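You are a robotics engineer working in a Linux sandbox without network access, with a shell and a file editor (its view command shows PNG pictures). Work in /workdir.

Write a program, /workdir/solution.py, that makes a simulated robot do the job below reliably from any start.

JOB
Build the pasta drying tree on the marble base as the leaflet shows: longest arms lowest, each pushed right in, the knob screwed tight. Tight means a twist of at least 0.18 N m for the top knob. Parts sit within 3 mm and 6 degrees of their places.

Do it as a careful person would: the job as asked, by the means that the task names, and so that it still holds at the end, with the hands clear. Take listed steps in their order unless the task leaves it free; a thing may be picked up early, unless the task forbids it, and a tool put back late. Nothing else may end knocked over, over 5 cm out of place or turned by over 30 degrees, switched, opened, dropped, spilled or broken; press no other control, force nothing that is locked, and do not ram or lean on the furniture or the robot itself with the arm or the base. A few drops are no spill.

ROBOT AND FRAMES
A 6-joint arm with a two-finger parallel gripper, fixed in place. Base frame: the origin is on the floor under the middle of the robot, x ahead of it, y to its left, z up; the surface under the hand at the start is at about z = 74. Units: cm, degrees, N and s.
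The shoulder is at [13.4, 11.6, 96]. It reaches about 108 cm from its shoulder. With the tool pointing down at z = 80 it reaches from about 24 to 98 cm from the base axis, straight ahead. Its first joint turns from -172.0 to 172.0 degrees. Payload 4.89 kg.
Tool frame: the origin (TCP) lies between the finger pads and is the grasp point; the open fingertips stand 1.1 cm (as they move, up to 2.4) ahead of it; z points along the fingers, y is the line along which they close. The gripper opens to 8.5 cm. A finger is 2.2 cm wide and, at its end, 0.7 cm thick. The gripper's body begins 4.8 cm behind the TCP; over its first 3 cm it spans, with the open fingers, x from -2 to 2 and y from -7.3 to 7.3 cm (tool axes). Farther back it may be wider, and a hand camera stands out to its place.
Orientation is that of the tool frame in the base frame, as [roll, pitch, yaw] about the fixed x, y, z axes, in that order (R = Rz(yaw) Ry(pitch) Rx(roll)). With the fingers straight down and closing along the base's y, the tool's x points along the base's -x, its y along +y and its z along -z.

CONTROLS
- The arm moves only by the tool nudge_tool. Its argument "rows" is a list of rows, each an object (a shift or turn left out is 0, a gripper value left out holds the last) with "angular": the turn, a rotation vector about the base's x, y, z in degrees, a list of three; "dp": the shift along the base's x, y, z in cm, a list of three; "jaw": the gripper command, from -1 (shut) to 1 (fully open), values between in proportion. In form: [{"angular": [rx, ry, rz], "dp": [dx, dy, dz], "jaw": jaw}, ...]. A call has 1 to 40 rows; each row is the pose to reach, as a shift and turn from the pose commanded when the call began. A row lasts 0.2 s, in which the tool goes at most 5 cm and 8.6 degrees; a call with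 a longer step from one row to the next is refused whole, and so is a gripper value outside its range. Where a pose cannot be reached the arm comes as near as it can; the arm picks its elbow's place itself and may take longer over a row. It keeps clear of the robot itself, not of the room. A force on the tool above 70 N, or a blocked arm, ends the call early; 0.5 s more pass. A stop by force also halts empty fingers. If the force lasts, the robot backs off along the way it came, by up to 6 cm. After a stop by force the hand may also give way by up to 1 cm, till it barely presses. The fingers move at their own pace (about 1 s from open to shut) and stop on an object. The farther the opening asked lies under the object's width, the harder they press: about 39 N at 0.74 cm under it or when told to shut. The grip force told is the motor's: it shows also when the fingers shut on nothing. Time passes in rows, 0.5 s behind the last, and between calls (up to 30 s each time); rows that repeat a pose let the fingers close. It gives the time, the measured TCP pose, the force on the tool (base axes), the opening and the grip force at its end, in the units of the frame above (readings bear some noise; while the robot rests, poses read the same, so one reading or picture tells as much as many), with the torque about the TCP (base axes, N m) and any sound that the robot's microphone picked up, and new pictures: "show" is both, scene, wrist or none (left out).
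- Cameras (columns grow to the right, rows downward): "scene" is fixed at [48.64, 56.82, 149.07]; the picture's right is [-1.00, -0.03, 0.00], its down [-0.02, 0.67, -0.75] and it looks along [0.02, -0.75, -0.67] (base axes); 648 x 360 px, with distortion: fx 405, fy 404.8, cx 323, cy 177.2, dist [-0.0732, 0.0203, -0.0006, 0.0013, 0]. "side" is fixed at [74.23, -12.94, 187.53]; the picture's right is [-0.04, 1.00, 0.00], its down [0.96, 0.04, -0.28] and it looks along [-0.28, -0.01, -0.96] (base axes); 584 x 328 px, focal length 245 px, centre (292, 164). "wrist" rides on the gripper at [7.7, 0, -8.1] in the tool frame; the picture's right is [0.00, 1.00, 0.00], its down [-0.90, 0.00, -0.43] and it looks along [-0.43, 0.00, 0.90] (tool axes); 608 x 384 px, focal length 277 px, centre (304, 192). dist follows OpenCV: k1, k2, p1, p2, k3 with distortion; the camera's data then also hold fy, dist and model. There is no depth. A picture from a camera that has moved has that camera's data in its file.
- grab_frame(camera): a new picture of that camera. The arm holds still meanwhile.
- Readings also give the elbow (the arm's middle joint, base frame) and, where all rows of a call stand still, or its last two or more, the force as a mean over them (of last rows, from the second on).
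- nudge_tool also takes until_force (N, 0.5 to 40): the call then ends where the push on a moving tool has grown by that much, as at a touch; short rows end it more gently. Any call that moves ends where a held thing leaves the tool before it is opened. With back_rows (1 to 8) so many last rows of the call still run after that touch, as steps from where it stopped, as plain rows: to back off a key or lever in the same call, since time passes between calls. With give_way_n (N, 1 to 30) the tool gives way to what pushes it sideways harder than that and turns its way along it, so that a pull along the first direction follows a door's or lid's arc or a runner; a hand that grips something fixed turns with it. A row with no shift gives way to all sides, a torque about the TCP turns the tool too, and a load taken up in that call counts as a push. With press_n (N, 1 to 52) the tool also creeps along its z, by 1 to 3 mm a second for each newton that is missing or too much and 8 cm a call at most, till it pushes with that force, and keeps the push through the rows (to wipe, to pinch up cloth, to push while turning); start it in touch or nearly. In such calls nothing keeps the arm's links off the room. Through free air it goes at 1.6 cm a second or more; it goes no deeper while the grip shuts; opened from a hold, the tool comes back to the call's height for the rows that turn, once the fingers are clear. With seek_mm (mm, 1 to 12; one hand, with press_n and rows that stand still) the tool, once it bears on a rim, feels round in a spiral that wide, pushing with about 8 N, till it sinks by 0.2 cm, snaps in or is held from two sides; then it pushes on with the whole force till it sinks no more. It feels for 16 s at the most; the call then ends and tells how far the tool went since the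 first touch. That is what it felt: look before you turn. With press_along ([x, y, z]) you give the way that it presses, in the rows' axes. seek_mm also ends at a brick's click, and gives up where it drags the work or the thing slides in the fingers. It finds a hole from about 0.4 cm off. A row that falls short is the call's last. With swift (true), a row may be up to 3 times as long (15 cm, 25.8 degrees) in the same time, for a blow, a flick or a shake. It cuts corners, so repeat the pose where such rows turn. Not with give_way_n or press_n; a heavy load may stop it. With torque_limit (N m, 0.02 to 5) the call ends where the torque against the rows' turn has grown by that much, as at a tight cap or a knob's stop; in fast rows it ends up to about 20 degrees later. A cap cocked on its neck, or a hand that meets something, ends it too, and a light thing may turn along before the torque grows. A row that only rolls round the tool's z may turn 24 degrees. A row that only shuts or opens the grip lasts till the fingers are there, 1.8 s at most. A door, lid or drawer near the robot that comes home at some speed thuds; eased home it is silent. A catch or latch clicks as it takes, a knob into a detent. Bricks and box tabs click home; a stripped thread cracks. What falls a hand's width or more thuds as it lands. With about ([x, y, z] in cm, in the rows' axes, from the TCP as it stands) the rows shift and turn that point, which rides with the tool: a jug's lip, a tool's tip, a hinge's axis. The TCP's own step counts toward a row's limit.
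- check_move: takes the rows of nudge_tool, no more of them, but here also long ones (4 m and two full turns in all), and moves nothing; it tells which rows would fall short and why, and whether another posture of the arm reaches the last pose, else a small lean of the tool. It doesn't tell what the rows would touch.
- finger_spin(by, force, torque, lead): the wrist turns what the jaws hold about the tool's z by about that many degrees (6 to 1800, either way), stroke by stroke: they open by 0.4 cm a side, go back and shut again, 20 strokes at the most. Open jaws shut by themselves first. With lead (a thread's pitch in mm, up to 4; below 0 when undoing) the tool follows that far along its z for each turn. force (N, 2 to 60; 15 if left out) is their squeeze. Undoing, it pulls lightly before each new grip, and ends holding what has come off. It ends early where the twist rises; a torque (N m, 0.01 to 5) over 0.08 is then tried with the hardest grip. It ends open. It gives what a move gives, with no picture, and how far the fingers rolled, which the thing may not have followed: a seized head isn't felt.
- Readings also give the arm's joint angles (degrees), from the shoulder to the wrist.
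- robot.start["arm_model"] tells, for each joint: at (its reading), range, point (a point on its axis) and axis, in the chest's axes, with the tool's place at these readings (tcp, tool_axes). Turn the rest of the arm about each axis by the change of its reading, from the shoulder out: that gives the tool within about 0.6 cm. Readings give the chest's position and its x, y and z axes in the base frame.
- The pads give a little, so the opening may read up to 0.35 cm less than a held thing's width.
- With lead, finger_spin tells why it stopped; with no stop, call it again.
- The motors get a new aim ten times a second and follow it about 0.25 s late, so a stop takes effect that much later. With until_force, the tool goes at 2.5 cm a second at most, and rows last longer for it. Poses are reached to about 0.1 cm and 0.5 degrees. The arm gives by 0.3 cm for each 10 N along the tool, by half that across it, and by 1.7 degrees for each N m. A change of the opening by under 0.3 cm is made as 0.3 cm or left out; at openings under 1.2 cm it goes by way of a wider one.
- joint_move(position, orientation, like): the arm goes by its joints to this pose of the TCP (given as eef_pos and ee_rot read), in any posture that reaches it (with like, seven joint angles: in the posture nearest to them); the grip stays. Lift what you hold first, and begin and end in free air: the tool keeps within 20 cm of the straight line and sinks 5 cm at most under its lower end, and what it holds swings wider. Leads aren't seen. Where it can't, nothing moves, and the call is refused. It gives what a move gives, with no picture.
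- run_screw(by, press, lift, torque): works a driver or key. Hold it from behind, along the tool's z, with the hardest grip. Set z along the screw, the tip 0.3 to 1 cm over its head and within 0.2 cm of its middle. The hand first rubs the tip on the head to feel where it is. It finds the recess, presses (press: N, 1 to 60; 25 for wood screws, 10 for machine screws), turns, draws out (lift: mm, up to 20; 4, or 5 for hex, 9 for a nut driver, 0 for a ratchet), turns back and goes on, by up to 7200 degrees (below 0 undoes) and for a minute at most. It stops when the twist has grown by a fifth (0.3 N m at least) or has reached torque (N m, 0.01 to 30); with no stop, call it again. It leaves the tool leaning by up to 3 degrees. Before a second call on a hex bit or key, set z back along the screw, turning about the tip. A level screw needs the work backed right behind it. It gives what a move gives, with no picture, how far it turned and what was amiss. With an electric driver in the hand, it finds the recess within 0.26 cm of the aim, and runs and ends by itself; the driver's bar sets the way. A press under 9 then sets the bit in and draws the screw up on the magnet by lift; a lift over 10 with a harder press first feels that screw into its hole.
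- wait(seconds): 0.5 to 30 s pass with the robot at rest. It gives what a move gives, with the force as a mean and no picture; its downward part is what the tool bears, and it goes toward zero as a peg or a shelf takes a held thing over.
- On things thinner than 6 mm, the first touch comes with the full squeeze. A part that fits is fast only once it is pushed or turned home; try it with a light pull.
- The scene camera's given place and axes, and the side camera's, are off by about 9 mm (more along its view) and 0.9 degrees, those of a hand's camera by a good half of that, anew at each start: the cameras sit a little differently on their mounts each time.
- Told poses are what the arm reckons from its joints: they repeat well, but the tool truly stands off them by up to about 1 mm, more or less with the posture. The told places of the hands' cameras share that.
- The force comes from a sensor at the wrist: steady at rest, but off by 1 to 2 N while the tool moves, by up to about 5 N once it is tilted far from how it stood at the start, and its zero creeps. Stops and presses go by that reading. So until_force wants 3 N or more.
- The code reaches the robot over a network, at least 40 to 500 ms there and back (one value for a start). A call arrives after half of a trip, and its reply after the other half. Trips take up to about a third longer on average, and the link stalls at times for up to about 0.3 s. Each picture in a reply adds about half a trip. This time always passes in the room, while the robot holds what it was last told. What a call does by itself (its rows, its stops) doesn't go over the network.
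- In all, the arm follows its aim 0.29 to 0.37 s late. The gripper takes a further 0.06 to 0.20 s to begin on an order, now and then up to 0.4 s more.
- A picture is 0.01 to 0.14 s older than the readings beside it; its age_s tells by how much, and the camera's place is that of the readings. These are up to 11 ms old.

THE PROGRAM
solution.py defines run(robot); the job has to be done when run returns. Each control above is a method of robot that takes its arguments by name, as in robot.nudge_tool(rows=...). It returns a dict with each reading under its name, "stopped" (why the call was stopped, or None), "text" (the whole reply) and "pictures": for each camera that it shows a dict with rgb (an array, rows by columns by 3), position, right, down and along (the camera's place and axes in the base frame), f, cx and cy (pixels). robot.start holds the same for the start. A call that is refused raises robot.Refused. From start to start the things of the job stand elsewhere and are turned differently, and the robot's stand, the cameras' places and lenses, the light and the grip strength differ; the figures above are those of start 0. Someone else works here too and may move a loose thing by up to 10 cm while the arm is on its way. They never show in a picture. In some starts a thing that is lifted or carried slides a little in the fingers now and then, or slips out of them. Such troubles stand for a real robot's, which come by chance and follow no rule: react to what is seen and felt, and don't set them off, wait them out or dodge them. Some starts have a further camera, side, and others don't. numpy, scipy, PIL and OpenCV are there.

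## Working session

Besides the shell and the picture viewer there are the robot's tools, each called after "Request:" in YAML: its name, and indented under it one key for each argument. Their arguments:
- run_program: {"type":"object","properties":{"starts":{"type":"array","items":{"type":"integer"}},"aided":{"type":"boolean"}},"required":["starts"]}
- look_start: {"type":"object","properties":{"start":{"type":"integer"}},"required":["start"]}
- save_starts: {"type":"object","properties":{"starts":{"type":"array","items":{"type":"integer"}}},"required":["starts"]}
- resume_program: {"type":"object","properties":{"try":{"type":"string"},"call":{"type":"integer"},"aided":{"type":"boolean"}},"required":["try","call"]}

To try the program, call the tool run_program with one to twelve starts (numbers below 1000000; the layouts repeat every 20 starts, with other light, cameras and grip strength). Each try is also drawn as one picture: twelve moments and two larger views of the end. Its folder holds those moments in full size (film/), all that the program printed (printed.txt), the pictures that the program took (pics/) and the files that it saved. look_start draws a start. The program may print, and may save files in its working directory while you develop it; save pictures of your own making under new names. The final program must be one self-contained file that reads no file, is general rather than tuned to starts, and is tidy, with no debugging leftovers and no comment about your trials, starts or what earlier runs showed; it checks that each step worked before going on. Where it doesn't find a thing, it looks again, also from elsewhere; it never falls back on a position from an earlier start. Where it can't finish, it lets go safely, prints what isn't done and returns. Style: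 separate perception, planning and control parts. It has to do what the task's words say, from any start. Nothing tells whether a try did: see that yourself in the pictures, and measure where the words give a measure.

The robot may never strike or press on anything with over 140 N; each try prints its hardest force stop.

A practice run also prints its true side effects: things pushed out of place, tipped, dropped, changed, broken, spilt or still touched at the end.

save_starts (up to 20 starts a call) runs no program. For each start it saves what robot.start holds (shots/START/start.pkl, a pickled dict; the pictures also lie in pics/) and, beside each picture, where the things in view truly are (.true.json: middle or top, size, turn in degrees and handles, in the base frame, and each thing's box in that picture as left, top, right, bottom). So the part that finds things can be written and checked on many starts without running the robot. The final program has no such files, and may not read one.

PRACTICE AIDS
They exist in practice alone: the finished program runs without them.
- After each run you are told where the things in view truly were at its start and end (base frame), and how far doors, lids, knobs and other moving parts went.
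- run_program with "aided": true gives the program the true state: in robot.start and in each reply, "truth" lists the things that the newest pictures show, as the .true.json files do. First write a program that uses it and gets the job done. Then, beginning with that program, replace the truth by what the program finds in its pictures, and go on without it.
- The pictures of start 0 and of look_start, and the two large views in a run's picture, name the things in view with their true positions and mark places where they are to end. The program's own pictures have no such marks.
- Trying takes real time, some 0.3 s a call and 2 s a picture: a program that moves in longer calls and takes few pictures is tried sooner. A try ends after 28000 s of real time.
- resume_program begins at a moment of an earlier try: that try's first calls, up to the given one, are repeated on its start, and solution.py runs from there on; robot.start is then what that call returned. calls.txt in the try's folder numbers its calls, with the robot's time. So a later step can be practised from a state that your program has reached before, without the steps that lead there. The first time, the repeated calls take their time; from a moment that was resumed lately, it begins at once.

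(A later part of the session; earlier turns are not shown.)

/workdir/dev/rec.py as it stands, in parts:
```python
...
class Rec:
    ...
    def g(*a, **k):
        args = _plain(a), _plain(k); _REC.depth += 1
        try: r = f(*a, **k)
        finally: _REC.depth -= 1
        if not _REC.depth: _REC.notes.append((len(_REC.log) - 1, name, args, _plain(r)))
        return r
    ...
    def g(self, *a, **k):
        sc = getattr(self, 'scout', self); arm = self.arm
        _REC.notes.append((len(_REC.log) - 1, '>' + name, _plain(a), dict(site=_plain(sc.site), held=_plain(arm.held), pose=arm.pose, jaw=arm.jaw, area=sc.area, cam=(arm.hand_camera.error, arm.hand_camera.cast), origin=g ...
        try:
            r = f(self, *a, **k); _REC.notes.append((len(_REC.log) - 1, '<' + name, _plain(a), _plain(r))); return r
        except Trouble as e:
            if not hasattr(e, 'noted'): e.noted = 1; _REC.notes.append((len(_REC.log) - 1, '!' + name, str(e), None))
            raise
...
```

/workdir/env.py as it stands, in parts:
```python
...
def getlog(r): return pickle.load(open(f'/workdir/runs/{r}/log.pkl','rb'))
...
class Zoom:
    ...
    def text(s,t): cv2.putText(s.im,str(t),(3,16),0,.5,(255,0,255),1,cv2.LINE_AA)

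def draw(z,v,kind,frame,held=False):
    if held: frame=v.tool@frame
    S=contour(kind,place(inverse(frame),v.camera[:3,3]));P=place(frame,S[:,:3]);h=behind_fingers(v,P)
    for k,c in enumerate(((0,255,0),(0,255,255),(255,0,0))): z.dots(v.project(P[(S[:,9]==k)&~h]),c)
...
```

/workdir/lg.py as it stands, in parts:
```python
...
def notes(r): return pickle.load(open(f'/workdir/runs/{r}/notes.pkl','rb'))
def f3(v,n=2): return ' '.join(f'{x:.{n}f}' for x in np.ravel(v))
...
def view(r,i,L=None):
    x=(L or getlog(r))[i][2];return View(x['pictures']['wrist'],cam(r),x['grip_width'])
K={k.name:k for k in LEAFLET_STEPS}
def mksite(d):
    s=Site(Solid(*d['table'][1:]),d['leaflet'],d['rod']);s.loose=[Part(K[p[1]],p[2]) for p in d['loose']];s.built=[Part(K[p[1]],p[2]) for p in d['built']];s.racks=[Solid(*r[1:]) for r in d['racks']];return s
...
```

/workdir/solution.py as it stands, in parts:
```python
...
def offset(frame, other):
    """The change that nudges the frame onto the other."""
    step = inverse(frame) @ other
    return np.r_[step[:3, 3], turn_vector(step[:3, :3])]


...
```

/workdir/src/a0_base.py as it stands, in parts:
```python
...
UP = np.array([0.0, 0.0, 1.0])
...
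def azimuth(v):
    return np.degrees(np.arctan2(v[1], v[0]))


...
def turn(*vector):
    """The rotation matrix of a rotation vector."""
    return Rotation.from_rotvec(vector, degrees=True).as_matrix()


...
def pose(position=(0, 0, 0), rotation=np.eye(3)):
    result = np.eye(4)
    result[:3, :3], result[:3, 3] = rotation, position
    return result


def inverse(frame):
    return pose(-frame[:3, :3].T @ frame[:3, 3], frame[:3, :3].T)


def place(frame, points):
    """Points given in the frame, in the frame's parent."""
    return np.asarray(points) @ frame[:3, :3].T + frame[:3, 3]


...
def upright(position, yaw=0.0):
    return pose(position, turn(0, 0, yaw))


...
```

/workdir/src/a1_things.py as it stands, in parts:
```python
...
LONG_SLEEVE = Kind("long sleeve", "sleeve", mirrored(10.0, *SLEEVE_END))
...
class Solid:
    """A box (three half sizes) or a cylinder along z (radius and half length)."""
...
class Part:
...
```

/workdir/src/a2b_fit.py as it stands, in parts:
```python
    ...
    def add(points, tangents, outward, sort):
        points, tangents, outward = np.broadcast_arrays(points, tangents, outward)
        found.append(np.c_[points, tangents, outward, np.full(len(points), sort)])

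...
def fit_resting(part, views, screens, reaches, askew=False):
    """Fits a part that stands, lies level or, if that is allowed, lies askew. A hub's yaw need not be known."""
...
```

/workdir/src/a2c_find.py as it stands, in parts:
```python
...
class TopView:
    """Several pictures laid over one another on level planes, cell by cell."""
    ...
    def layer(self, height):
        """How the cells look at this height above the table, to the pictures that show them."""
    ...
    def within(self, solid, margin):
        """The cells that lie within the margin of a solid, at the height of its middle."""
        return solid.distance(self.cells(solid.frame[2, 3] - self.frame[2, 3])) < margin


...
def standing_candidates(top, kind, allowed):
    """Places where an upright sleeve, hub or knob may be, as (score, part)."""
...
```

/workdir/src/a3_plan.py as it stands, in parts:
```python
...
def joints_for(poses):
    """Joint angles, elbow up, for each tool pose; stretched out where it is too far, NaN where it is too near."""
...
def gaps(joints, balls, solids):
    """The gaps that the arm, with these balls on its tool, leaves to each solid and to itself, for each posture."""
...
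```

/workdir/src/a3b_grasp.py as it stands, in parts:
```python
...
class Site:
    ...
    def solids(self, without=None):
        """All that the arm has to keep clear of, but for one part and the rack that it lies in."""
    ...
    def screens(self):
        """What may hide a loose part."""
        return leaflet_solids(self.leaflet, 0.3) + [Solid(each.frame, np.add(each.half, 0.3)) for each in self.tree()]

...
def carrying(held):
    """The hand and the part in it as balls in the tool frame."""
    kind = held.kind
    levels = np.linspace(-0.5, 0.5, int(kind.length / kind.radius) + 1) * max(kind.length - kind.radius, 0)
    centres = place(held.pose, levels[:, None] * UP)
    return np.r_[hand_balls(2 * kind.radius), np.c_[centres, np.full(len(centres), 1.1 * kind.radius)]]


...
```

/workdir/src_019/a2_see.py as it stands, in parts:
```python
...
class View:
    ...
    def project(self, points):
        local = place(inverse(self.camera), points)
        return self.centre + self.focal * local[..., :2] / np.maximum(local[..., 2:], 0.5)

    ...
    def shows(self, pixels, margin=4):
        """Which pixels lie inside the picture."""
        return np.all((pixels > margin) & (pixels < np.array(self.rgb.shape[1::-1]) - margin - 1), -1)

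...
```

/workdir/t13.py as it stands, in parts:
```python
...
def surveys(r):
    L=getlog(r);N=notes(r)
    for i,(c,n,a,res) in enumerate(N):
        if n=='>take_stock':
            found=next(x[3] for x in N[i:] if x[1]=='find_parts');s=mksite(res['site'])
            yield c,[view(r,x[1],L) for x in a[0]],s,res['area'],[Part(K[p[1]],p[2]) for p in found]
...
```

```bash
cd /workdir && python lg.py 024_start210 302 322 | cut -c1-200; cat > t18.py <<'E'
from lg import *
r=sys.argv[1];L=getlog(r);N=notes(r);ims=[]
for c in map(int,sys.argv[2:]):
    n=[n for n in N if n[1]=='fit_held' and n[0]>=c][0];kind=K[n[2][0][0]]
    v=view(r,c,L);z=Zoom(v,(304,192),608,384,1);draw(z,v,kind,n[3],True);z.text(c);ims.append(z.im)
    for t in L[c][2].get('truth',[]):
        if t['name'].endswith(kind.name) or kind.name in t['name']:
            p=place(inverse(v.tool@n[3]),t['centre'])
            if np.linalg.norm(p)<6: print(c,t['name'],f3(p),t.get('size'),t.get('turn'))
while len(ims)%2: ims.append(ims[0]*0)
cv2.imwrite('v/a.png',np.vstack([np.hstack(ims[i:i+2]) for i in range(0,len(ims),2)])[...,::-1])
E
python t18.py 024_start210 312 314 375 380
```

```text
302 697s look @ 43.34 -41.76 102.04 F 0.0 1.0 -2.1 w2.28 
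    fit_in_socket -0.23 0.02 -0.14 -0.32 2.95 0.01 | 0.84 1.00 nan
    <seen_lack 0.13647286629525723
    <push_home True
    >step medium arm
    plan_part tilt 11 roll 0 cost 5.8
303 702s 23r[44.0 25.8 -13.4]  @ 87.37 -15.95 88.66 F 0.7 0.3 -0.9 w2.28 
304 704s 3r[1.7 4.9 -2.8]  @ 89.01 -10.98 85.79 F 0.5 -0.7 -0.4 w2.28 
305 705s look @ 89.01 -11.00 85.80 F 0.4 -0.7 -0.3 w2.28 
306 706s 3r[-3.2 -3.9 -1.0]  @ 85.85 -14.93 84.89 F 1.7 0.6 -0.7 w2.28 
307 707s look @ 85.86 -14.92 84.87 F 1.5 0.6 -0.7 w2.28 
    fit_resting -0.01 0.07 0.02 -0.12 0.00 0.00 | 1.00 1.00 nan
308 709s 2r[-0.6 0.3 -3.4]  @ 85.32 -14.58 81.41 F 2.3 0.5 0.2 w2.28 
309 711s 8r[-0.5 0.4 -3.4] until_force=7 @ 84.83 -14.22 77.94 F 1.1 0.7 0.4 w2.28 
310 713s 1r[0.0 0.0 0.0]  @ 84.81 -14.21 77.92 F 0.9 0.7 0.3 w0.96 
311 715s 5r[0.0 -0.0 6.0]  @ 84.83 -14.20 83.97 F 0.9 0.6 -1.1 w0.96 
312 718s 12r[-15.1 -40.1 11.5]  @ 69.70 -54.36 95.41 F 1.6 0.9 -0.2 w1.00 
313 719s look @ 69.70 -54.35 95.38 F 1.3 0.9 -0.3 w1.00 
314 720s 3r[-5.3 5.0 4.9]  @ 64.34 -49.33 100.31 F 2.5 0.4 0.6 w1.00 
315 721s look @ 64.35 -49.35 100.30 F 2.3 0.3 0.3 w1.00 
    fit_held medium arm 0.00 0.00 0.00 -0.00 0.00 -0.00
    fit_hub -0.01 0.00 -0.03 -0.02 -0.00 1.61 | nan 0.48 0.92
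316 724s 6r[-2.4 -3.2 -4.9]  @ 61.98 -52.65 95.45 F 0.6 0.8 0.2 w1.00 
317 725s 1r[-0.9 0.6 0.0]  @ 61.00 -52.04 95.47 F 1.1 0.7 -0.2 w1.00 
318 732s 33r[-2.7 1.6 0.0] until_force=3 @ 58.33 -50.39 95.46 F 1.1 0.6 -0.1 w1.00 
319 734s 7r[2.7 -1.6 0.0]  @ 61.09 -52.02 95.50 F 0.2 1.2 -0.4 w1.00 
    <probe None
320 736s 1r[-0.0 0.0 -0.2]  @ 61.07 -52.02 95.29 F 0.5 1.0 -0.4 w1.00 
321 743s 32r[-2.7 1.6 -0.0] until_force=3 @ 58.29 -50.45 95.29 F 1.4 0.5 -0.6 w1.00 
322 745s 7r[2.7 -1.6 0.0]  @ 61.06 -52.04 95.27 F 0.8 0.8 -0.8 w1.00 
    <probe NoneTraceback (most recent call last):
  File "/workdir/t18.py", line 5, in <module>
    v=view(r,c,L);z=Zoom(v,(304,192),608,384,1);draw(z,v,kind,n[3],True);z.text(c);ims.append(z.im)
  File "/workdir/lg.py", line 30, in view
    x=(L or getlog(r))[i][2];return View(x['pictures']['wrist'],cam(r),x['grip_width'])
                                         ~~~~~~~~~~~~~^^^^^^^^^
KeyError: 'wrist'
```

View /workdir/v/a.png

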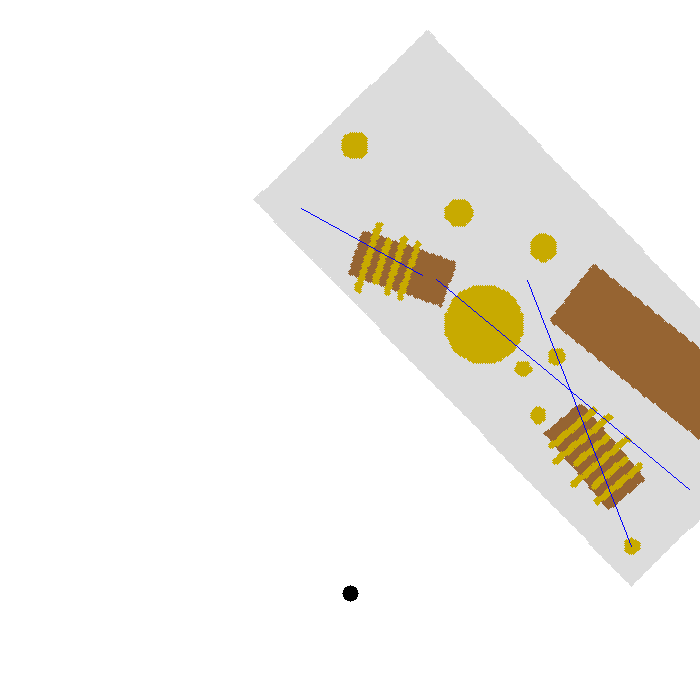

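```bash
cd /workdir && python t18.py 024_start210 313 315 376 380
```

```text
313 medium arm -3.45 -0.01 -3.33 [13.0, 1.0, 1.0] None
315 medium arm -3.44 0.01 -3.37 [13.0, 1.0, 1.0] None
376 medium arm -3.35 -0.10 -3.52 [13.0, 1.0, 1.0] None
380 medium arm -3.23 -0.06 -3.60 [13.0, 1.0, 1.0] None
```

View /workdir/v/a.png

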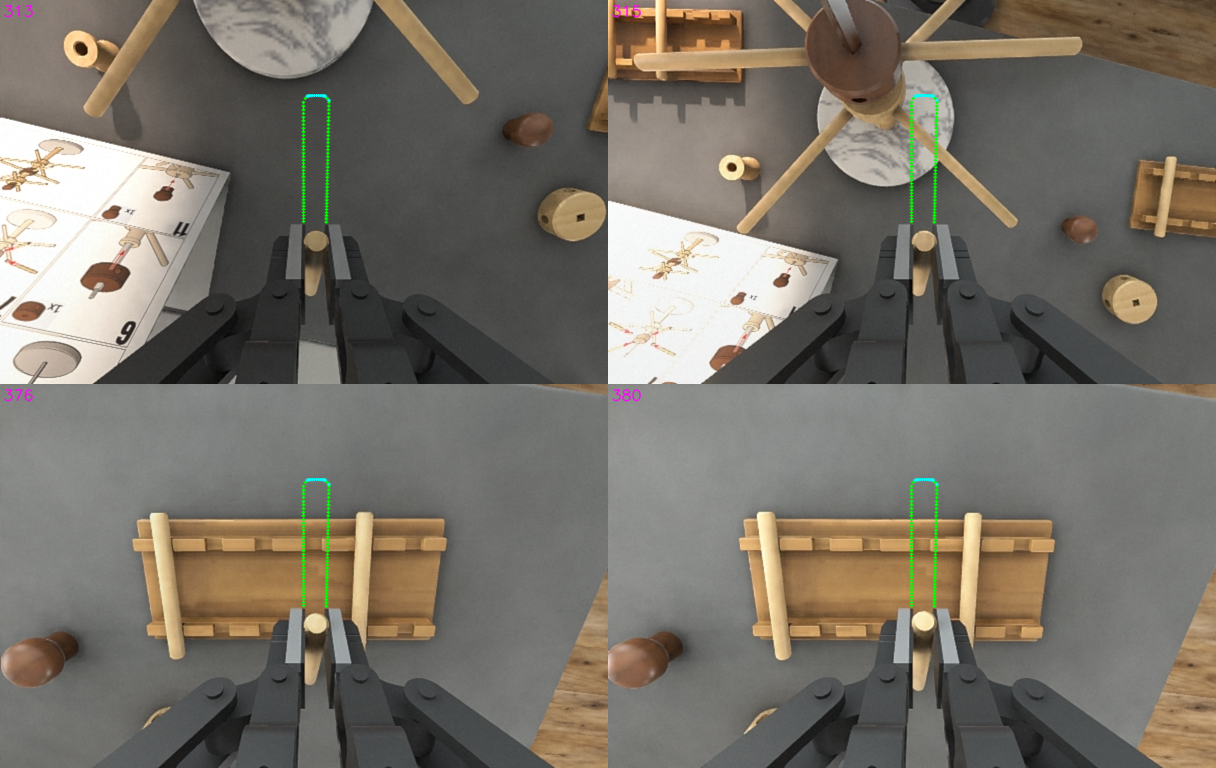

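```bash
cd /workdir && cat > t19.py <<'E'
from lg import *
def rows_of(L,i):
    x=L[i-1][2];T=pose(x['eef_pos'],Rotation.from_euler('xyz',x['ee_rot'],degrees=True).as_matrix())
    return [pose(T[:3,3]+w.get('dp',0),turn(*w.get('angular',(0,0,0)))@T[:3,:3]) for w in L[i][1]['rows']]
if __name__=='__main__':
    r='024_start210';L=getlog(r);N=notes(r)
    st=[n for n in N if n[1]=='>push_in' and n[0]==311][0][3];s=mksite(st['site']);H=Part(K[st['held'][1]],st['held'][2])
    P=rows_of(L,312);g=gaps(joints_for(P),carrying(H),s.solids())
    for p,gg in zip(P,g.T): print(f3(p[:3,3],1),f3(p[:3,2]),'%.1f'%gg.min(),gg.argmin())
    for c in range(307,314): print(c,L[c][2]['grasp_force'],L[c][2].get('heard'),[(t['name'],t['centre']) for t in L[c][2].get('truth',[]) if t['name']=='medium arm' and t['centre'][0]>62])
    for c in range(56,66): print(c,L[c][2]['grasp_force'],L[c][2]['grip_width'],L[c][2].get('heard'),L[c][2]['eef_pos'],[(t['name'],t['centre']) for t in L[c][2].get('truth',[]) if t['name']=='pale hub'])
E
python t19.py; python lc.py 024_start213 | grep -A2 '!!' | cut -c1-300
```

```text
84.7 -18.5 85.1 -0.15 0.11 -0.98 3.0 0
84.3 -22.7 86.2 -0.15 0.11 -0.98 3.0 0
83.6 -26.9 87.3 -0.15 0.11 -0.98 3.0 0
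82.6 -31.0 88.4 -0.15 0.10 -0.98 3.0 0
81.3 -35.1 89.5 -0.15 0.10 -0.98 3.0 0
79.7 -39.0 90.7 -0.15 0.10 -0.98 3.0 0
77.8 -42.8 91.8 -0.15 0.10 -0.98 3.0 0
75.7 -46.5 92.9 -0.15 0.10 -0.98 2.9 21
73.3 -50.0 94.0 -0.16 0.10 -0.98 3.0 0
70.7 -53.3 95.1 -0.16 0.10 -0.98 3.0 0
69.8 -54.3 95.4 -0.16 0.10 -0.98 3.0 0
69.8 -54.3 95.4 -0.16 0.10 -0.98 3.0 0
307 0.0 None [('medium arm', [84.5, -14.1, 76.1])]
308 0.0 None [('medium arm', [84.5, -14.1, 76.1])]
309 0.0 None [('medium arm', [84.5, -14.1, 76.1])]
310 35.7 None [('medium arm', [84.5, -14.0, 76.1])]
311 36.4 None [('medium arm', [84.6, -14.1, 82.2])]
312 36.2 None [('medium arm', [72.2, -56.0, 90.1])]
313 35.4 None [('medium arm', [72.2, -55.9, 90.1])]
56 0.1 7.6 None [79.56, -55.8, 78.46] [('pale hub', [79.3, -59.3, 75.2]), ('pale hub', [88.6, -31.1, 75.2])]
57 0.0 7.6 None [79.37, -58.54, 76.41] [('pale hub', [79.3, -59.3, 75.2]), ('pale hub', [88.6, -31.1, 75.2])]
58 35.3 5.59 None [79.38, -58.53, 76.43] [('pale hub', [79.3, -59.3, 75.2]), ('pale hub', [88.6, -31.1, 75.2])]
59 35.3 5.59 None [79.37, -58.56, 82.4] [('pale hub', [79.3, -59.3, 81.2]), ('pale hub', [88.6, -31.1, 75.2])]
60 0.9 1.15 thud [79.35, -58.57, 100.47] [('pale hub', [80.0, -57.8, 75.2]), ('pale hub', [88.6, -31.1, 75.2])]
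61 0.0 7.6 None [79.36, -58.58, 100.47] [('pale hub', [80.0, -57.8, 75.2]), ('pale hub', [88.6, -31.1, 75.2])]
62 0.1 7.6 None [54.53, -59.07, 91.37] [('pale hub', [80.0, -57.8, 75.2]), ('pale hub', [88.6, -31.1, 75.2])]
63 0.1 7.6 None [46.34, -45.15, 93.07] [('pale hub', [80.0, -57.8, 75.2]), ('pale hub', [88.6, -31.1, 75.2])]
64 0.1 7.6 None [46.33, -45.15, 93.06] [('pale hub', [80.0, -57.8, 75.2]), ('pale hub', [88.6, -31.1, 75.2])]
65 0.2 8.47 None [37.46, -84.89, 112.93] [('pale hub', [80.0, -57.8, 75.2]), ('pale hub', [88.6, -31.1, 75.2])]
44 113s put_down  STOP45[stopped in row 18: the held thing left the tool; the command] !!45:the pale hub is not in the hand
45 117s explore  19/19
63 154s step long sleeve H(-0.11 -0.00 -0.22,-0.9) F(0.00 0.02 0.01,-0.0|0.9 1.0)
```

```bash
cd /workdir && for s in 211 212 213 214 215 216 217 218 219 222 225; do echo == $s; python lc.py 024_start$s | grep -E '!!|STOP| x |PUSH|DOUBT|UNFELT|SEEK|explore|S-( |$)|L\(' | grep -v 'no knob\|0/1' | cut -c1-330; done
```

```text
== 211
0 0s explore  19/19
245 590s step medium arm H(0.00 -0.00 -0.02,-0.0) F(0.02 0.04 -0.07,0.8|0.8 1.0) x x x x x x H(-0.00 -0.02 -0.05,0.0) F(-0.03 -0.03 -0.08,0.1|0.9 1.0) P0.04 S0.14
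305 702s step medium arm H(-0.00 -0.01 -0.05,-0.0) F(0.03 0.06 -0.07,0.4|0.9 1.0) x x P0.13 S0.14 PUSH0.17 S-0.01
== 212
0 0s explore  19/19
80 231s step pale hub H(0.11 0.04 -0.14,0.1) SEEK F(0.03 0.01 0.00,-1.2|0.9 0.9)
173 455s step short sleeve H(0.06 0.02 -0.13,0.1) SEEK F(0.01 -0.01 0.02,-0.0|0.5 0.9)
325 815s step short arm H(-0.00 -0.01 -0.06,-0.0) F(-0.06 0.01 -0.09,0.2|0.7 1.0) x x P0.03 S0.04
== 213
0 0s explore  19/19 STOP38[stopped in row 5: the held thing left the tool; the commande]
44 113s put_down  STOP45[stopped in row 18: the held thing left the tool; the command] !!45:the pale hub is not in the hand
45 117s explore  19/19
121 304s step long arm H(-0.00 -0.02 -0.02,-0.0) F(-0.02 0.00 0.00,-0.3|0.9 0.9) x x P-0.04 S0.03
== 214
0 0s explore  19/19
137 360s step long arm H(-0.00 -0.02 0.00,0.0) F(0.04 0.06 0.05,-0.5|0.8 0.9) P0.01 S0.55 PUSH0.02
404 971s step knob H(0.02 -0.00 0.10,-0.1) SEEK spin[140 the grip shut on nothing] spin[0 the jaws are shut, and hold nothing] spin[0 the jaws are shut, and hold nothing] spin[0 the jaws are shut, and hold nothing] spin[0 the jaws are shut, and hold nothing] spin[0 the jaws are shut, and hold nothing] spin[0 the jaws are shut, a
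428 1053s explore  0/0 !!451:the knob is not in the hand
== 215
0 0s explore  18/19 18/19
50 131s step long sleeve !!50:no long sleeve was found within reach
50 131s explore  19/19
143 376s step long arm H(0.00 0.04 0.04,0.0) F(0.08 -0.02 0.07,-1.5|0.9 0.9) x x P-0.02 S0.08
185 455s step short sleeve H(0.00 0.00 0.00,0.0) SEEK F(0.02 -0.02 0.07,-0.0|0.3 0.9)
299 702s step short sleeve STOP305[stopped in row 5: the held thing left the tool; the commande] L(-0.4 -0.6 0.0|nan 0.4 0.0) !!307:the short sleeve is not where it was
307 718s explore  7/7
420 970s step short arm H(0.00 0.06 -0.02,0.0) F(0.05 0.08 -0.04,-1.1|0.7 1.0) x x P-0.08 S0.00
444 1014s step knob H(0.12 -0.02 0.23,-0.2) SEEK spin[980 ] spin[900 ] spin[280 the twist at the wrist rose to the torque asked for]
== 216
0 0s explore  19/19 L(-0.0 -0.1 0.0|nan 0.0 0.0) !!40:the pale hub is not where it was
40 114s explore  19/19
65 194s put_down  H(0.01 -0.02 -0.09,-0.1) !!68:there is no room with the pale hub as it sits in the hand
68 204s put_down  !!68:there is no room with the pale hub as it sits in the hand
76 225s explore  19/19
== 217
0 0s explore  19/19
84 207s step long arm H(-0.00 0.02 -0.04,-0.0) F(-0.00 0.06 -0.03,-0.7|0.9 1.0) x x P-0.10 S-0.04
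== 218
0 0s explore  19/19
218 500s step medium arm H(0.00 0.02 0.05,0.0) F(-0.03 0.03 -0.04,1.0|0.8 0.9) x x x x x x H(0.00 -0.00 0.00,0.0) F(-0.07 0.01 -0.02,1.0|0.8 0.8) x x x x x x x x x x x !!289:the medium arm does not go into its socket
296 620s explore  9/9
351 747s step short sleeve H(0.13 -0.05 -0.07,-0.0) SEEK F(-0.00 0.00 0.01,-0.0|1.0 0.9)
== 219
0 0s explore  19/19
384 850s step knob H(0.00 0.00 0.00,0.0) SEEK spin[1150 ] spin[900 ] spin[126 the twist at the wrist rose to the torque asked for]
== 222
0 0s explore  19/19
173 441s step short sleeve H(-0.00 -0.02 0.03,0.1) SEEK F(-0.00 0.01 0.01,-0.0|0.6 0.7)
194 498s step dark hub H(-0.34 -0.16 -0.31,-0.2) SEEK F(0.03 0.03 0.01,0.0|0.9 1.0)
== 225
0 0s explore  19/19
41 122s put_down  H(0.00 0.01 0.10,0.0) L(-0.0 0.0 -0.0|nan 0.0 0.0) !!51:the short sleeve is not where it was
51 156s explore  19/19
141 401s step long arm H(0.00 0.03 0.02,0.0) F(0.02 -0.02 -0.04,0.9|0.9 1.0) x x P-0.00 S0.19
165 449s step long arm H(-0.00 0.02 -0.01,-0.0) F(0.05 0.03 0.02,-0.2|0.9 1.0) x x P-0.04 S0.08
320 811s step short sleeve H(0.04 -0.05 -0.00,0.1) SEEK F(0.01 0.03 0.03,-0.0|0.9 0.8)
```

```bash
cd /workdir && grep -A2 'PROBES = ' runs/023_start200/solution.py; cat > t20.py <<'E'
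from lg import *
import glob
def arms(r):
    L=getlog(r);N=notes(r)
    for i,n in enumerate(N):
        if n[1]=='>measure_socket':
            H=next(x for x in N[i:] if x[1]=='fit_held');kind=K[H[2][0][0]];pr=[]
            for x in N[i+1:]:
                if x[1] in('>measure_socket','>step','>put_down'): break
                if x[1]=='<probe': pr.append(x)
            yield L,n,H,kind,pr
if __name__=='__main__':
  for d in sorted(glob.glob('runs/024_*')):
    r=d[5:]
    for L,n,H,kind,pr in arms(r):
        if not pr or pr[0][3] is not None: continue
        D=[]
        for c in range(n[0]+1,pr[0][0]):
            x=L[c][2];T=pose(x['eef_pos'],Rotation.from_euler('xyz',x['ee_rot'],degrees=True).as_matrix())
            p=[place(inverse(T@H[3]),t['centre']) for t in x.get('truth',[]) if t['name']==kind.name];p=[q for q in p if np.linalg.norm(q)<2]
            D+=p
        x=L[pr[0][0]-1][2];T=pose(x['eef_pos'],Rotation.from_euler('xyz',x['ee_rot'],degrees=True).as_matrix())
        print(r[-3:],n[0],kind.name[:3],'tilt %.0f'%np.degrees(np.arccos(-T[2,2])),'w%.2f'%x['grip_width'],'g%.0f'%x['grasp_force'],'H',f3(offset(H[2][0][1],H[3])[:5]),'true',f3(np.mean(D,0)) if D else '',len(pr),pr[-1][3] is not None)
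E
python t20.py
```

```text
    PROBES = ([(0.06, 0), (0.23, 0), (-0.11, 0), (0.11, 0.16), (0.11, -0.16)],
              [(0.06, 0), (0.39, 0), (0.26, 0.16), (0.26, -0.16), (-0.07, 0.16), (-0.07, -0.16), (-0.27, 0),
               (0.56, 0), (0.44, 0.16), (0.44, -0.16), (-0.44, 0), (0.74, 0)])
210 124 lon tilt 45 w1.00 g36 H 0.08 0.01 0.01 0.03 0.59 true -0.07 0.04 0.00 3 True
210 174 lon tilt 33 w1.00 g36 H -0.00 0.03 -0.04 0.04 -0.00 true 0.00 -0.03 -0.04 3 True
210 311 med tilt 11 w1.00 g36 H 0.00 0.00 0.00 -0.00 0.00 true  6 False
210 335 med tilt 11 w1.00 g36 H 0.00 0.00 0.00 -0.00 0.00 true  11 False
211 253 med tilt 22 w0.96 g34 H 0.00 -0.00 -0.02 -0.08 -0.00 true -0.05 -0.00 -0.01 6 False
211 311 med tilt 52 w0.96 g34 H -0.00 -0.01 -0.05 -0.16 -0.00 true -0.08 0.01 0.01 3 True
212 333 sho tilt 45 w0.96 g40 H -0.00 -0.01 -0.06 -0.13 -0.00 true  3 True
213 129 lon tilt 45 w1.01 g31 H -0.00 -0.02 -0.02 -0.20 -0.00 true -0.04 0.02 -0.01 3 True
215 151 lon tilt 45 w0.99 g43 H 0.00 0.04 0.04 -0.11 0.00 true -0.02 -0.03 -0.08 3 True
215 428 sho tilt 44 w0.95 g42 H 0.00 0.06 -0.02 0.22 0.00 true  3 True
217 93 lon tilt 33 w0.97 g45 H -0.00 0.02 -0.04 0.11 -0.00 true -0.07 -0.01 0.03 3 True
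218 226 med tilt 22 w0.96 g23 H 0.00 0.02 0.05 0.16 0.00 true -0.09 -0.02 -0.03 6 False
218 250 med tilt 22 w0.96 g23 H 0.00 -0.00 0.00 -0.05 0.00 true -0.09 -0.03 -0.01 11 False
225 149 lon tilt 33 w0.99 g29 H 0.00 0.03 0.02 -0.08 0.00 true -0.01 0.02 -0.04 3 True
225 173 lon tilt 45 w0.99 g28 H -0.00 0.02 -0.01 -0.01 -0.00 true -0.02 -0.05 -0.04 3 True
```

```bash
cd /workdir && cat > t21.py <<'E'
from t20 import *
r=sys.argv[1]
for L,n,H,kind,pr in arms(r):
    if n[0] not in map(int,sys.argv[2:]): continue
    print(n[0],f3(H[2][0][1][:3,3]),[x[1] for x in H[2][0][2]])
    for x in pr:
        aim=x[2][0];c=x[0] if x[3] is not None else x[0]-1;y=L[c][2]
        T=pose(y['eef_pos'],Rotation.from_euler('xyz',y['ee_rot'],degrees=True).as_matrix());rel=inverse(aim)@T@H[3]
        print('  ',c,'aim z %.2f'%aim[2,3],'rel',f3(rel[:3,3]),'roll %.0f'%np.degrees(np.arcsin(T[2,1])),'F',f3(y['force'],1),(y['stopped'] or '')[:20],[(t['centre'],t['yaw'] if 'yaw' in t else t.get('turn')) for t in y['truth'] if t['name'] in('dark hub',)],f3(aim[:3,3]),'az %.1f'%azimuth(aim[:3,2]))
E
python t21.py 024_start218 226 250;python t21.py 024_start211 253 277; python lc.py 024_start218 | grep medium | cut -c1-200
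```

```text
226 -0.20 -0.00 1.91 [228, 230]
   233 aim z 93.62 rel -0.02 0.00 -1.87 roll 0 F 1.0 -0.2 -0.4 stopped in row 7: th [([55.0, -42.0, 93.6], 129.0)] 59.51 -47.81 93.62 az 128.1
   236 aim z 93.45 rel -0.04 0.02 -1.80 roll 0 F 0.9 0.2 -0.9 stopped in row 8: th [([55.0, -42.0, 93.6], 129.0)] 59.51 -47.81 93.45 az 128.1
   239 aim z 93.79 rel -0.03 0.00 -1.89 roll 0 F 1.3 -0.8 -0.6 stopped in row 8: th [([55.0, -42.0, 93.6], 129.0)] 59.51 -47.81 93.79 az 128.1
   242 aim z 93.62 rel -0.01 -0.04 -1.89 roll 0 F 1.2 0.1 -0.2 stopped in row 8: th [([55.0, -42.0, 93.6], 129.0)] 59.38 -47.92 93.62 az 128.1
   245 aim z 93.62 rel -0.04 -0.02 -1.89 roll 0 F 0.7 0.4 -0.2 stopped in row 8: th [([55.0, -42.0, 93.6], 129.0)] 59.64 -47.71 93.62 az 128.1
   248 aim z 93.28 rel -0.03 0.04 -1.71 roll 0 F 0.5 0.6 0.2 stopped in row 9: th [([55.0, -42.0, 93.6], 128.0)] 59.51 -47.81 93.28 az 128.1
250 -0.15 0.02 1.93 [252, 254]
   257 aim z 93.62 rel -0.01 -0.01 -1.92 roll -0 F 0.8 -0.3 -0.7 stopped in row 8: th [([55.0, -42.0, 93.6], 129.0)] 59.50 -47.77 93.62 az 128.2
   260 aim z 93.96 rel -0.01 -0.02 -1.95 roll -0 F 0.8 -0.3 -0.2 stopped in row 7: th [([55.0, -42.0, 93.6], 129.0)] 59.50 -47.77 93.96 az 128.2
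   263 aim z 93.80 rel -0.01 -0.07 -1.92 roll -0 F 0.8 -0.5 -0.4 stopped in row 8: th [([55.0, -42.0, 93.6], 129.0)] 59.38 -47.87 93.80 az 128.2
   266 aim z 93.80 rel -0.00 -0.02 -1.92 roll -0 F 0.6 -0.1 -0.4 stopped in row 8: th [([55.0, -42.0, 93.6], 129.0)] 59.63 -47.67 93.80 az 128.2
   269 aim z 93.44 rel -0.02 -0.01 -1.78 roll -0 F 1.5 0.5 -0.2 stopped in row 9: th [([55.0, -42.0, 93.6], 128.0)] 59.38 -47.87 93.44 az 128.2
   272 aim z 93.44 rel 0.03 0.02 -1.79 roll -0 F 0.7 1.1 -0.1 stopped in row 9: th [([55.0, -42.0, 93.6], 130.0)] 59.63 -47.67 93.44 az 128.2
   275 aim z 94.13 rel -0.00 -0.06 -1.94 roll -0 F 0.9 -0.4 0.2 stopped in row 8: th [([55.0, -42.0, 93.6], 129.0)] 59.50 -47.77 94.13 az 128.2
   278 aim z 93.98 rel -0.03 -0.06 -1.93 roll -0 F 1.0 0.3 -0.2 stopped in row 7: th [([55.0, -42.0, 93.6], 129.0)] 59.38 -47.87 93.98 az 128.2
   281 aim z 93.98 rel -0.04 -0.02 -1.93 roll -0 F 0.8 -0.3 -0.1 stopped in row 7: th [([55.0, -42.0, 93.6], 129.0)] 59.63 -47.67 93.98 az 128.2
   284 aim z 93.11 rel -0.03 -0.05 -1.96 roll -0 F 0.9 0.2 0.6 stopped in row 7: th [([55.0, -42.0, 93.6], 129.0)] 59.50 -47.77 93.11 az 128.2
   287 aim z 94.30 rel -0.06 -0.08 -1.95 roll -0 F 1.0 0.7 0.3 stopped in row 7: th [([55.0, -42.0, 93.6], 129.0)] 59.50 -47.77 94.30 az 128.2
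253 -0.20 -0.00 1.89 [255, 257]
   260 aim z 93.62 rel 0.05 0.01 -1.02 roll -0 F -0.2 -1.2 0.7 stopped in row 16: t [([65.8, -29.7, 93.6], 136.0)] 70.78 -24.45 93.62 az -133.7
   263 aim z 93.45 rel 0.02 0.01 -1.91 roll -0 F 1.6 -0.4 0.0 stopped in row 9: th [([65.7, -29.8, 93.6], 136.0)] 70.78 -24.45 93.45 az -133.7
   266 aim z 93.79 rel -0.00 -0.01 -1.77 roll -0 F 0.3 -0.8 0.5 stopped in row 9: th [([65.7, -29.8, 93.6], 136.0)] 70.78 -24.45 93.79 az -133.7
   269 aim z 93.62 rel 0.03 -0.00 -1.71 roll 0 F 0.2 -0.7 0.0 stopped in row 10: t [([65.7, -29.7, 93.6], 133.0)] 70.90 -24.56 93.62 az -133.7
   272 aim z 93.62 rel 0.02 0.03 -1.91 roll 0 F 0.8 -0.7 0.7 stopped in row 9: th [([65.7, -29.8, 93.6], 135.0)] 70.66 -24.33 93.62 az -133.7
   275 aim z 93.28 rel 0.01 0.03 -1.91 roll -0 F 1.4 -0.1 0.4 stopped in row 8: th [([65.7, -29.8, 93.6], 136.0)] 70.78 -24.45 93.28 az -133.7
277 -0.22 -0.00 1.88 [279, 281]
   284 aim z 93.62 rel 0.05 -0.02 -0.04 roll 0 F 1.4 0.2 0.0 stopped in row 28: t [([65.7, -29.8, 93.6], 136.0)] 70.79 -24.57 93.62 az -134.4
182 428s step medium arm H(0.00 -0.00 0.05,0.0) F(-0.07 -0.00 -0.05,0.5|0.9 1.0) P-0.05 S0.00
200 465s step medium arm H(0.00 0.03 0.07,0.0) F(-0.08 -0.01 -0.07,-0.2|0.9 1.0) P-0.06 S0.01
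218 500s step medium arm H(0.00 0.02 0.05,0.0) F(-0.03 0.03 -0.04,1.0|0.8 0.9) x x x x x x H(0.00 -0.00 0.00,0.0) F(-0.07 0.01 -0.02,1.0|0.8 0.8) x x x x x x x x x x x !!289:the medium arm does not go
314 658s step medium arm H(0.00 0.02 0.01,-0.0) F(-0.08 -0.01 -0.04,0.9|0.8 0.8) P0.02 S0.09
332 708s step medium arm H(0.00 0.01 0.04,0.0) F(0.04 -0.03 -0.06,1.2|1.0 1.0) P0.00 S0.04
```

```bash
cd /workdir && python lg.py 024_start216 58 76 | cut -c1-200; python - <<'E'
from t13 import *
r='024_start215'
for c,V,s,area,found in surveys(r):
    if c>60: break
    top=TopView(V,area,np.add(s.table.half[:2],4),s.screens());allowed=top.within(Solid(area,s.table.half),-1.0)
    print(c,len(V),[(round(float(sc),2),f3(p.centre,1)) for sc,p in standing_candidates(top,LONG_SLEEVE,allowed)])
    p=Part(LONG_SLEEVE,upright((12.9,-58.1,79)));print(f3(fit_resting(p,V,top.screens,(4,3,2)).support),[f3(v.project(p.centre+5*UP),0) for v in V if v.shows(v.project(p.centre+5*UP))],place(inverse(s.table.frame),p.centre))
    if c<35:
        ims=[]
        for v in V:
            q=v.project(p.centre)
            if v.shows(q,-20): z=Zoom(v,q,150,150,2);draw(z,v,LONG_SLEEVE,p.pose);ims.append(z.im)
        w=top.layer(10.0).wood;ims.append(cv2.resize(np.uint8(np.dstack([w]*3)*255),(300,300)))
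        cv2.imwrite('v/a.png',np.hstack(ims)[...,::-1])
E
```

```text
58 156s look @ 25.76 -75.24 114.19 F 0.5 0.1 0.4 w8.52 
    find_parts 19 of 19
    plan_part tilt 60 roll 0 cost 1.1
    plan_part None
    plan_staging tilt 28 roll 0 cost 7.3
59 179s 20r[28.8 2.8 -9.2]  @ 54.54 -72.46 105.02 F 0.2 0.3 0.3 w7.64 
60 184s 21r[21.6 8.9 -21.8]  @ 76.10 -63.56 83.17 F 0.6 0.5 1.3 w7.64 
61 185s look @ 76.11 -63.56 83.19 F 0.4 0.6 1.2 w7.64 
    fit_resting -0.00 -0.04 -0.02 0.00 -0.00 0.13 | nan 1.00 1.00
62 187s 2r[-0.0 -1.7 -3.1]  @ 76.11 -65.24 80.08 F 1.0 0.3 0.8 w7.64 
63 189s 8r[-0.0 -1.6 -3.1] until_force=7 @ 76.05 -66.86 76.93 F 0.3 0.5 1.2 w7.64 
64 192s 1r[0.0 0.0 0.0]  @ 76.07 -66.84 76.96 F 0.3 0.4 1.5 w5.60 
65 194s 5r[0.0 0.0 6.0]  @ 76.11 -66.86 82.95 F 0.2 0.4 0.3 w5.60 
66 200s 23r[8.6 10.5 0.2]  @ 84.66 -56.39 83.16 F 0.4 0.0 0.3 w5.60 
67 203s 13r[4.0 4.9 -0.2]  @ 88.66 -51.47 82.92 F 0.2 -0.3 -0.1 w5.60 
68 204s look @ 88.66 -51.47 82.91 F 0.2 -0.2 -0.3 w5.60 
    fit_held pale hub 0.01 -0.02 -0.09 0.05 -0.13 -21.46
    !put_down there is no room with the pale hub as it sits in the hand
    !put_down there is no room with the pale hub as it sits in the hand
69 211s 28r[-58.8 -22.5 6.5]  @ 29.82 -73.95 89.48 F 0.6 0.5 0.9 w5.60 
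70 214s 7r[-9.3 -0.6 -6.4]  @ 20.46 -74.46 83.00 F 0.2 0.4 1.0 w5.60 
71 215s look @ 20.48 -74.46 83.01 F 0.4 0.8 0.9 w5.60 
    fit_held pale hub -0.01 -0.00 -0.01 0.04 -0.09 -1.69
72 216s 1r[-0.0 0.0 0.0]  @ 20.48 -74.46 83.00 F 0.1 0.6 0.3 w5.60 
73 219s 10r[0.0 -0.0 -4.8] until_force=7 @ 20.48 -74.48 78.25 F 0.3 0.4 0.8 w5.60 
74 222s 11r[-0.0 0.0 -1.3] until_force=4 @ 20.50 -74.49 77.00 F 0.2 0.4 1.9 w5.60 
75 223s 1r[0.0 0.0 0.0]  @ 20.49 -74.49 77.01 F 0.2 0.5 0.9 w7.56 
76 225s 6r[3.0 1.3 6.2]  @ 23.46 -73.20 83.20 F 0.3 0.7 0.3 w7.56 
    >explore 
32 14 [(0.51, '23.6 -53.0 79.0'), (0.51, '26.8 -51.2 79.0'), (0.49, '28.2 -50.5 79.0'), (0.39, '21.3 -56.0 79.0'), (0.35, '77.3 -4.9 79.0'), (0.34, '76.5 -6.2 79.0')]
nan 0.88 1.00 ['206 332', '103 278', '373 304'] [-22.353 -48.696   7.   ]
50 22 [(0.4, '25.0 -51.9 79.0'), (0.4, '20.7 -56.1 79.0'), (0.37, '20.0 -57.5 79.0'), (0.34, '77.2 -4.8 79.0'), (0.33, '76.5 -6.2 79.0'), (0.27, '26.8 -51.2 79.0')]
nan 0.89 1.00 ['206 332', '103 278', '373 304', '260 297'] [-22.353 -48.696   7.   ]
```

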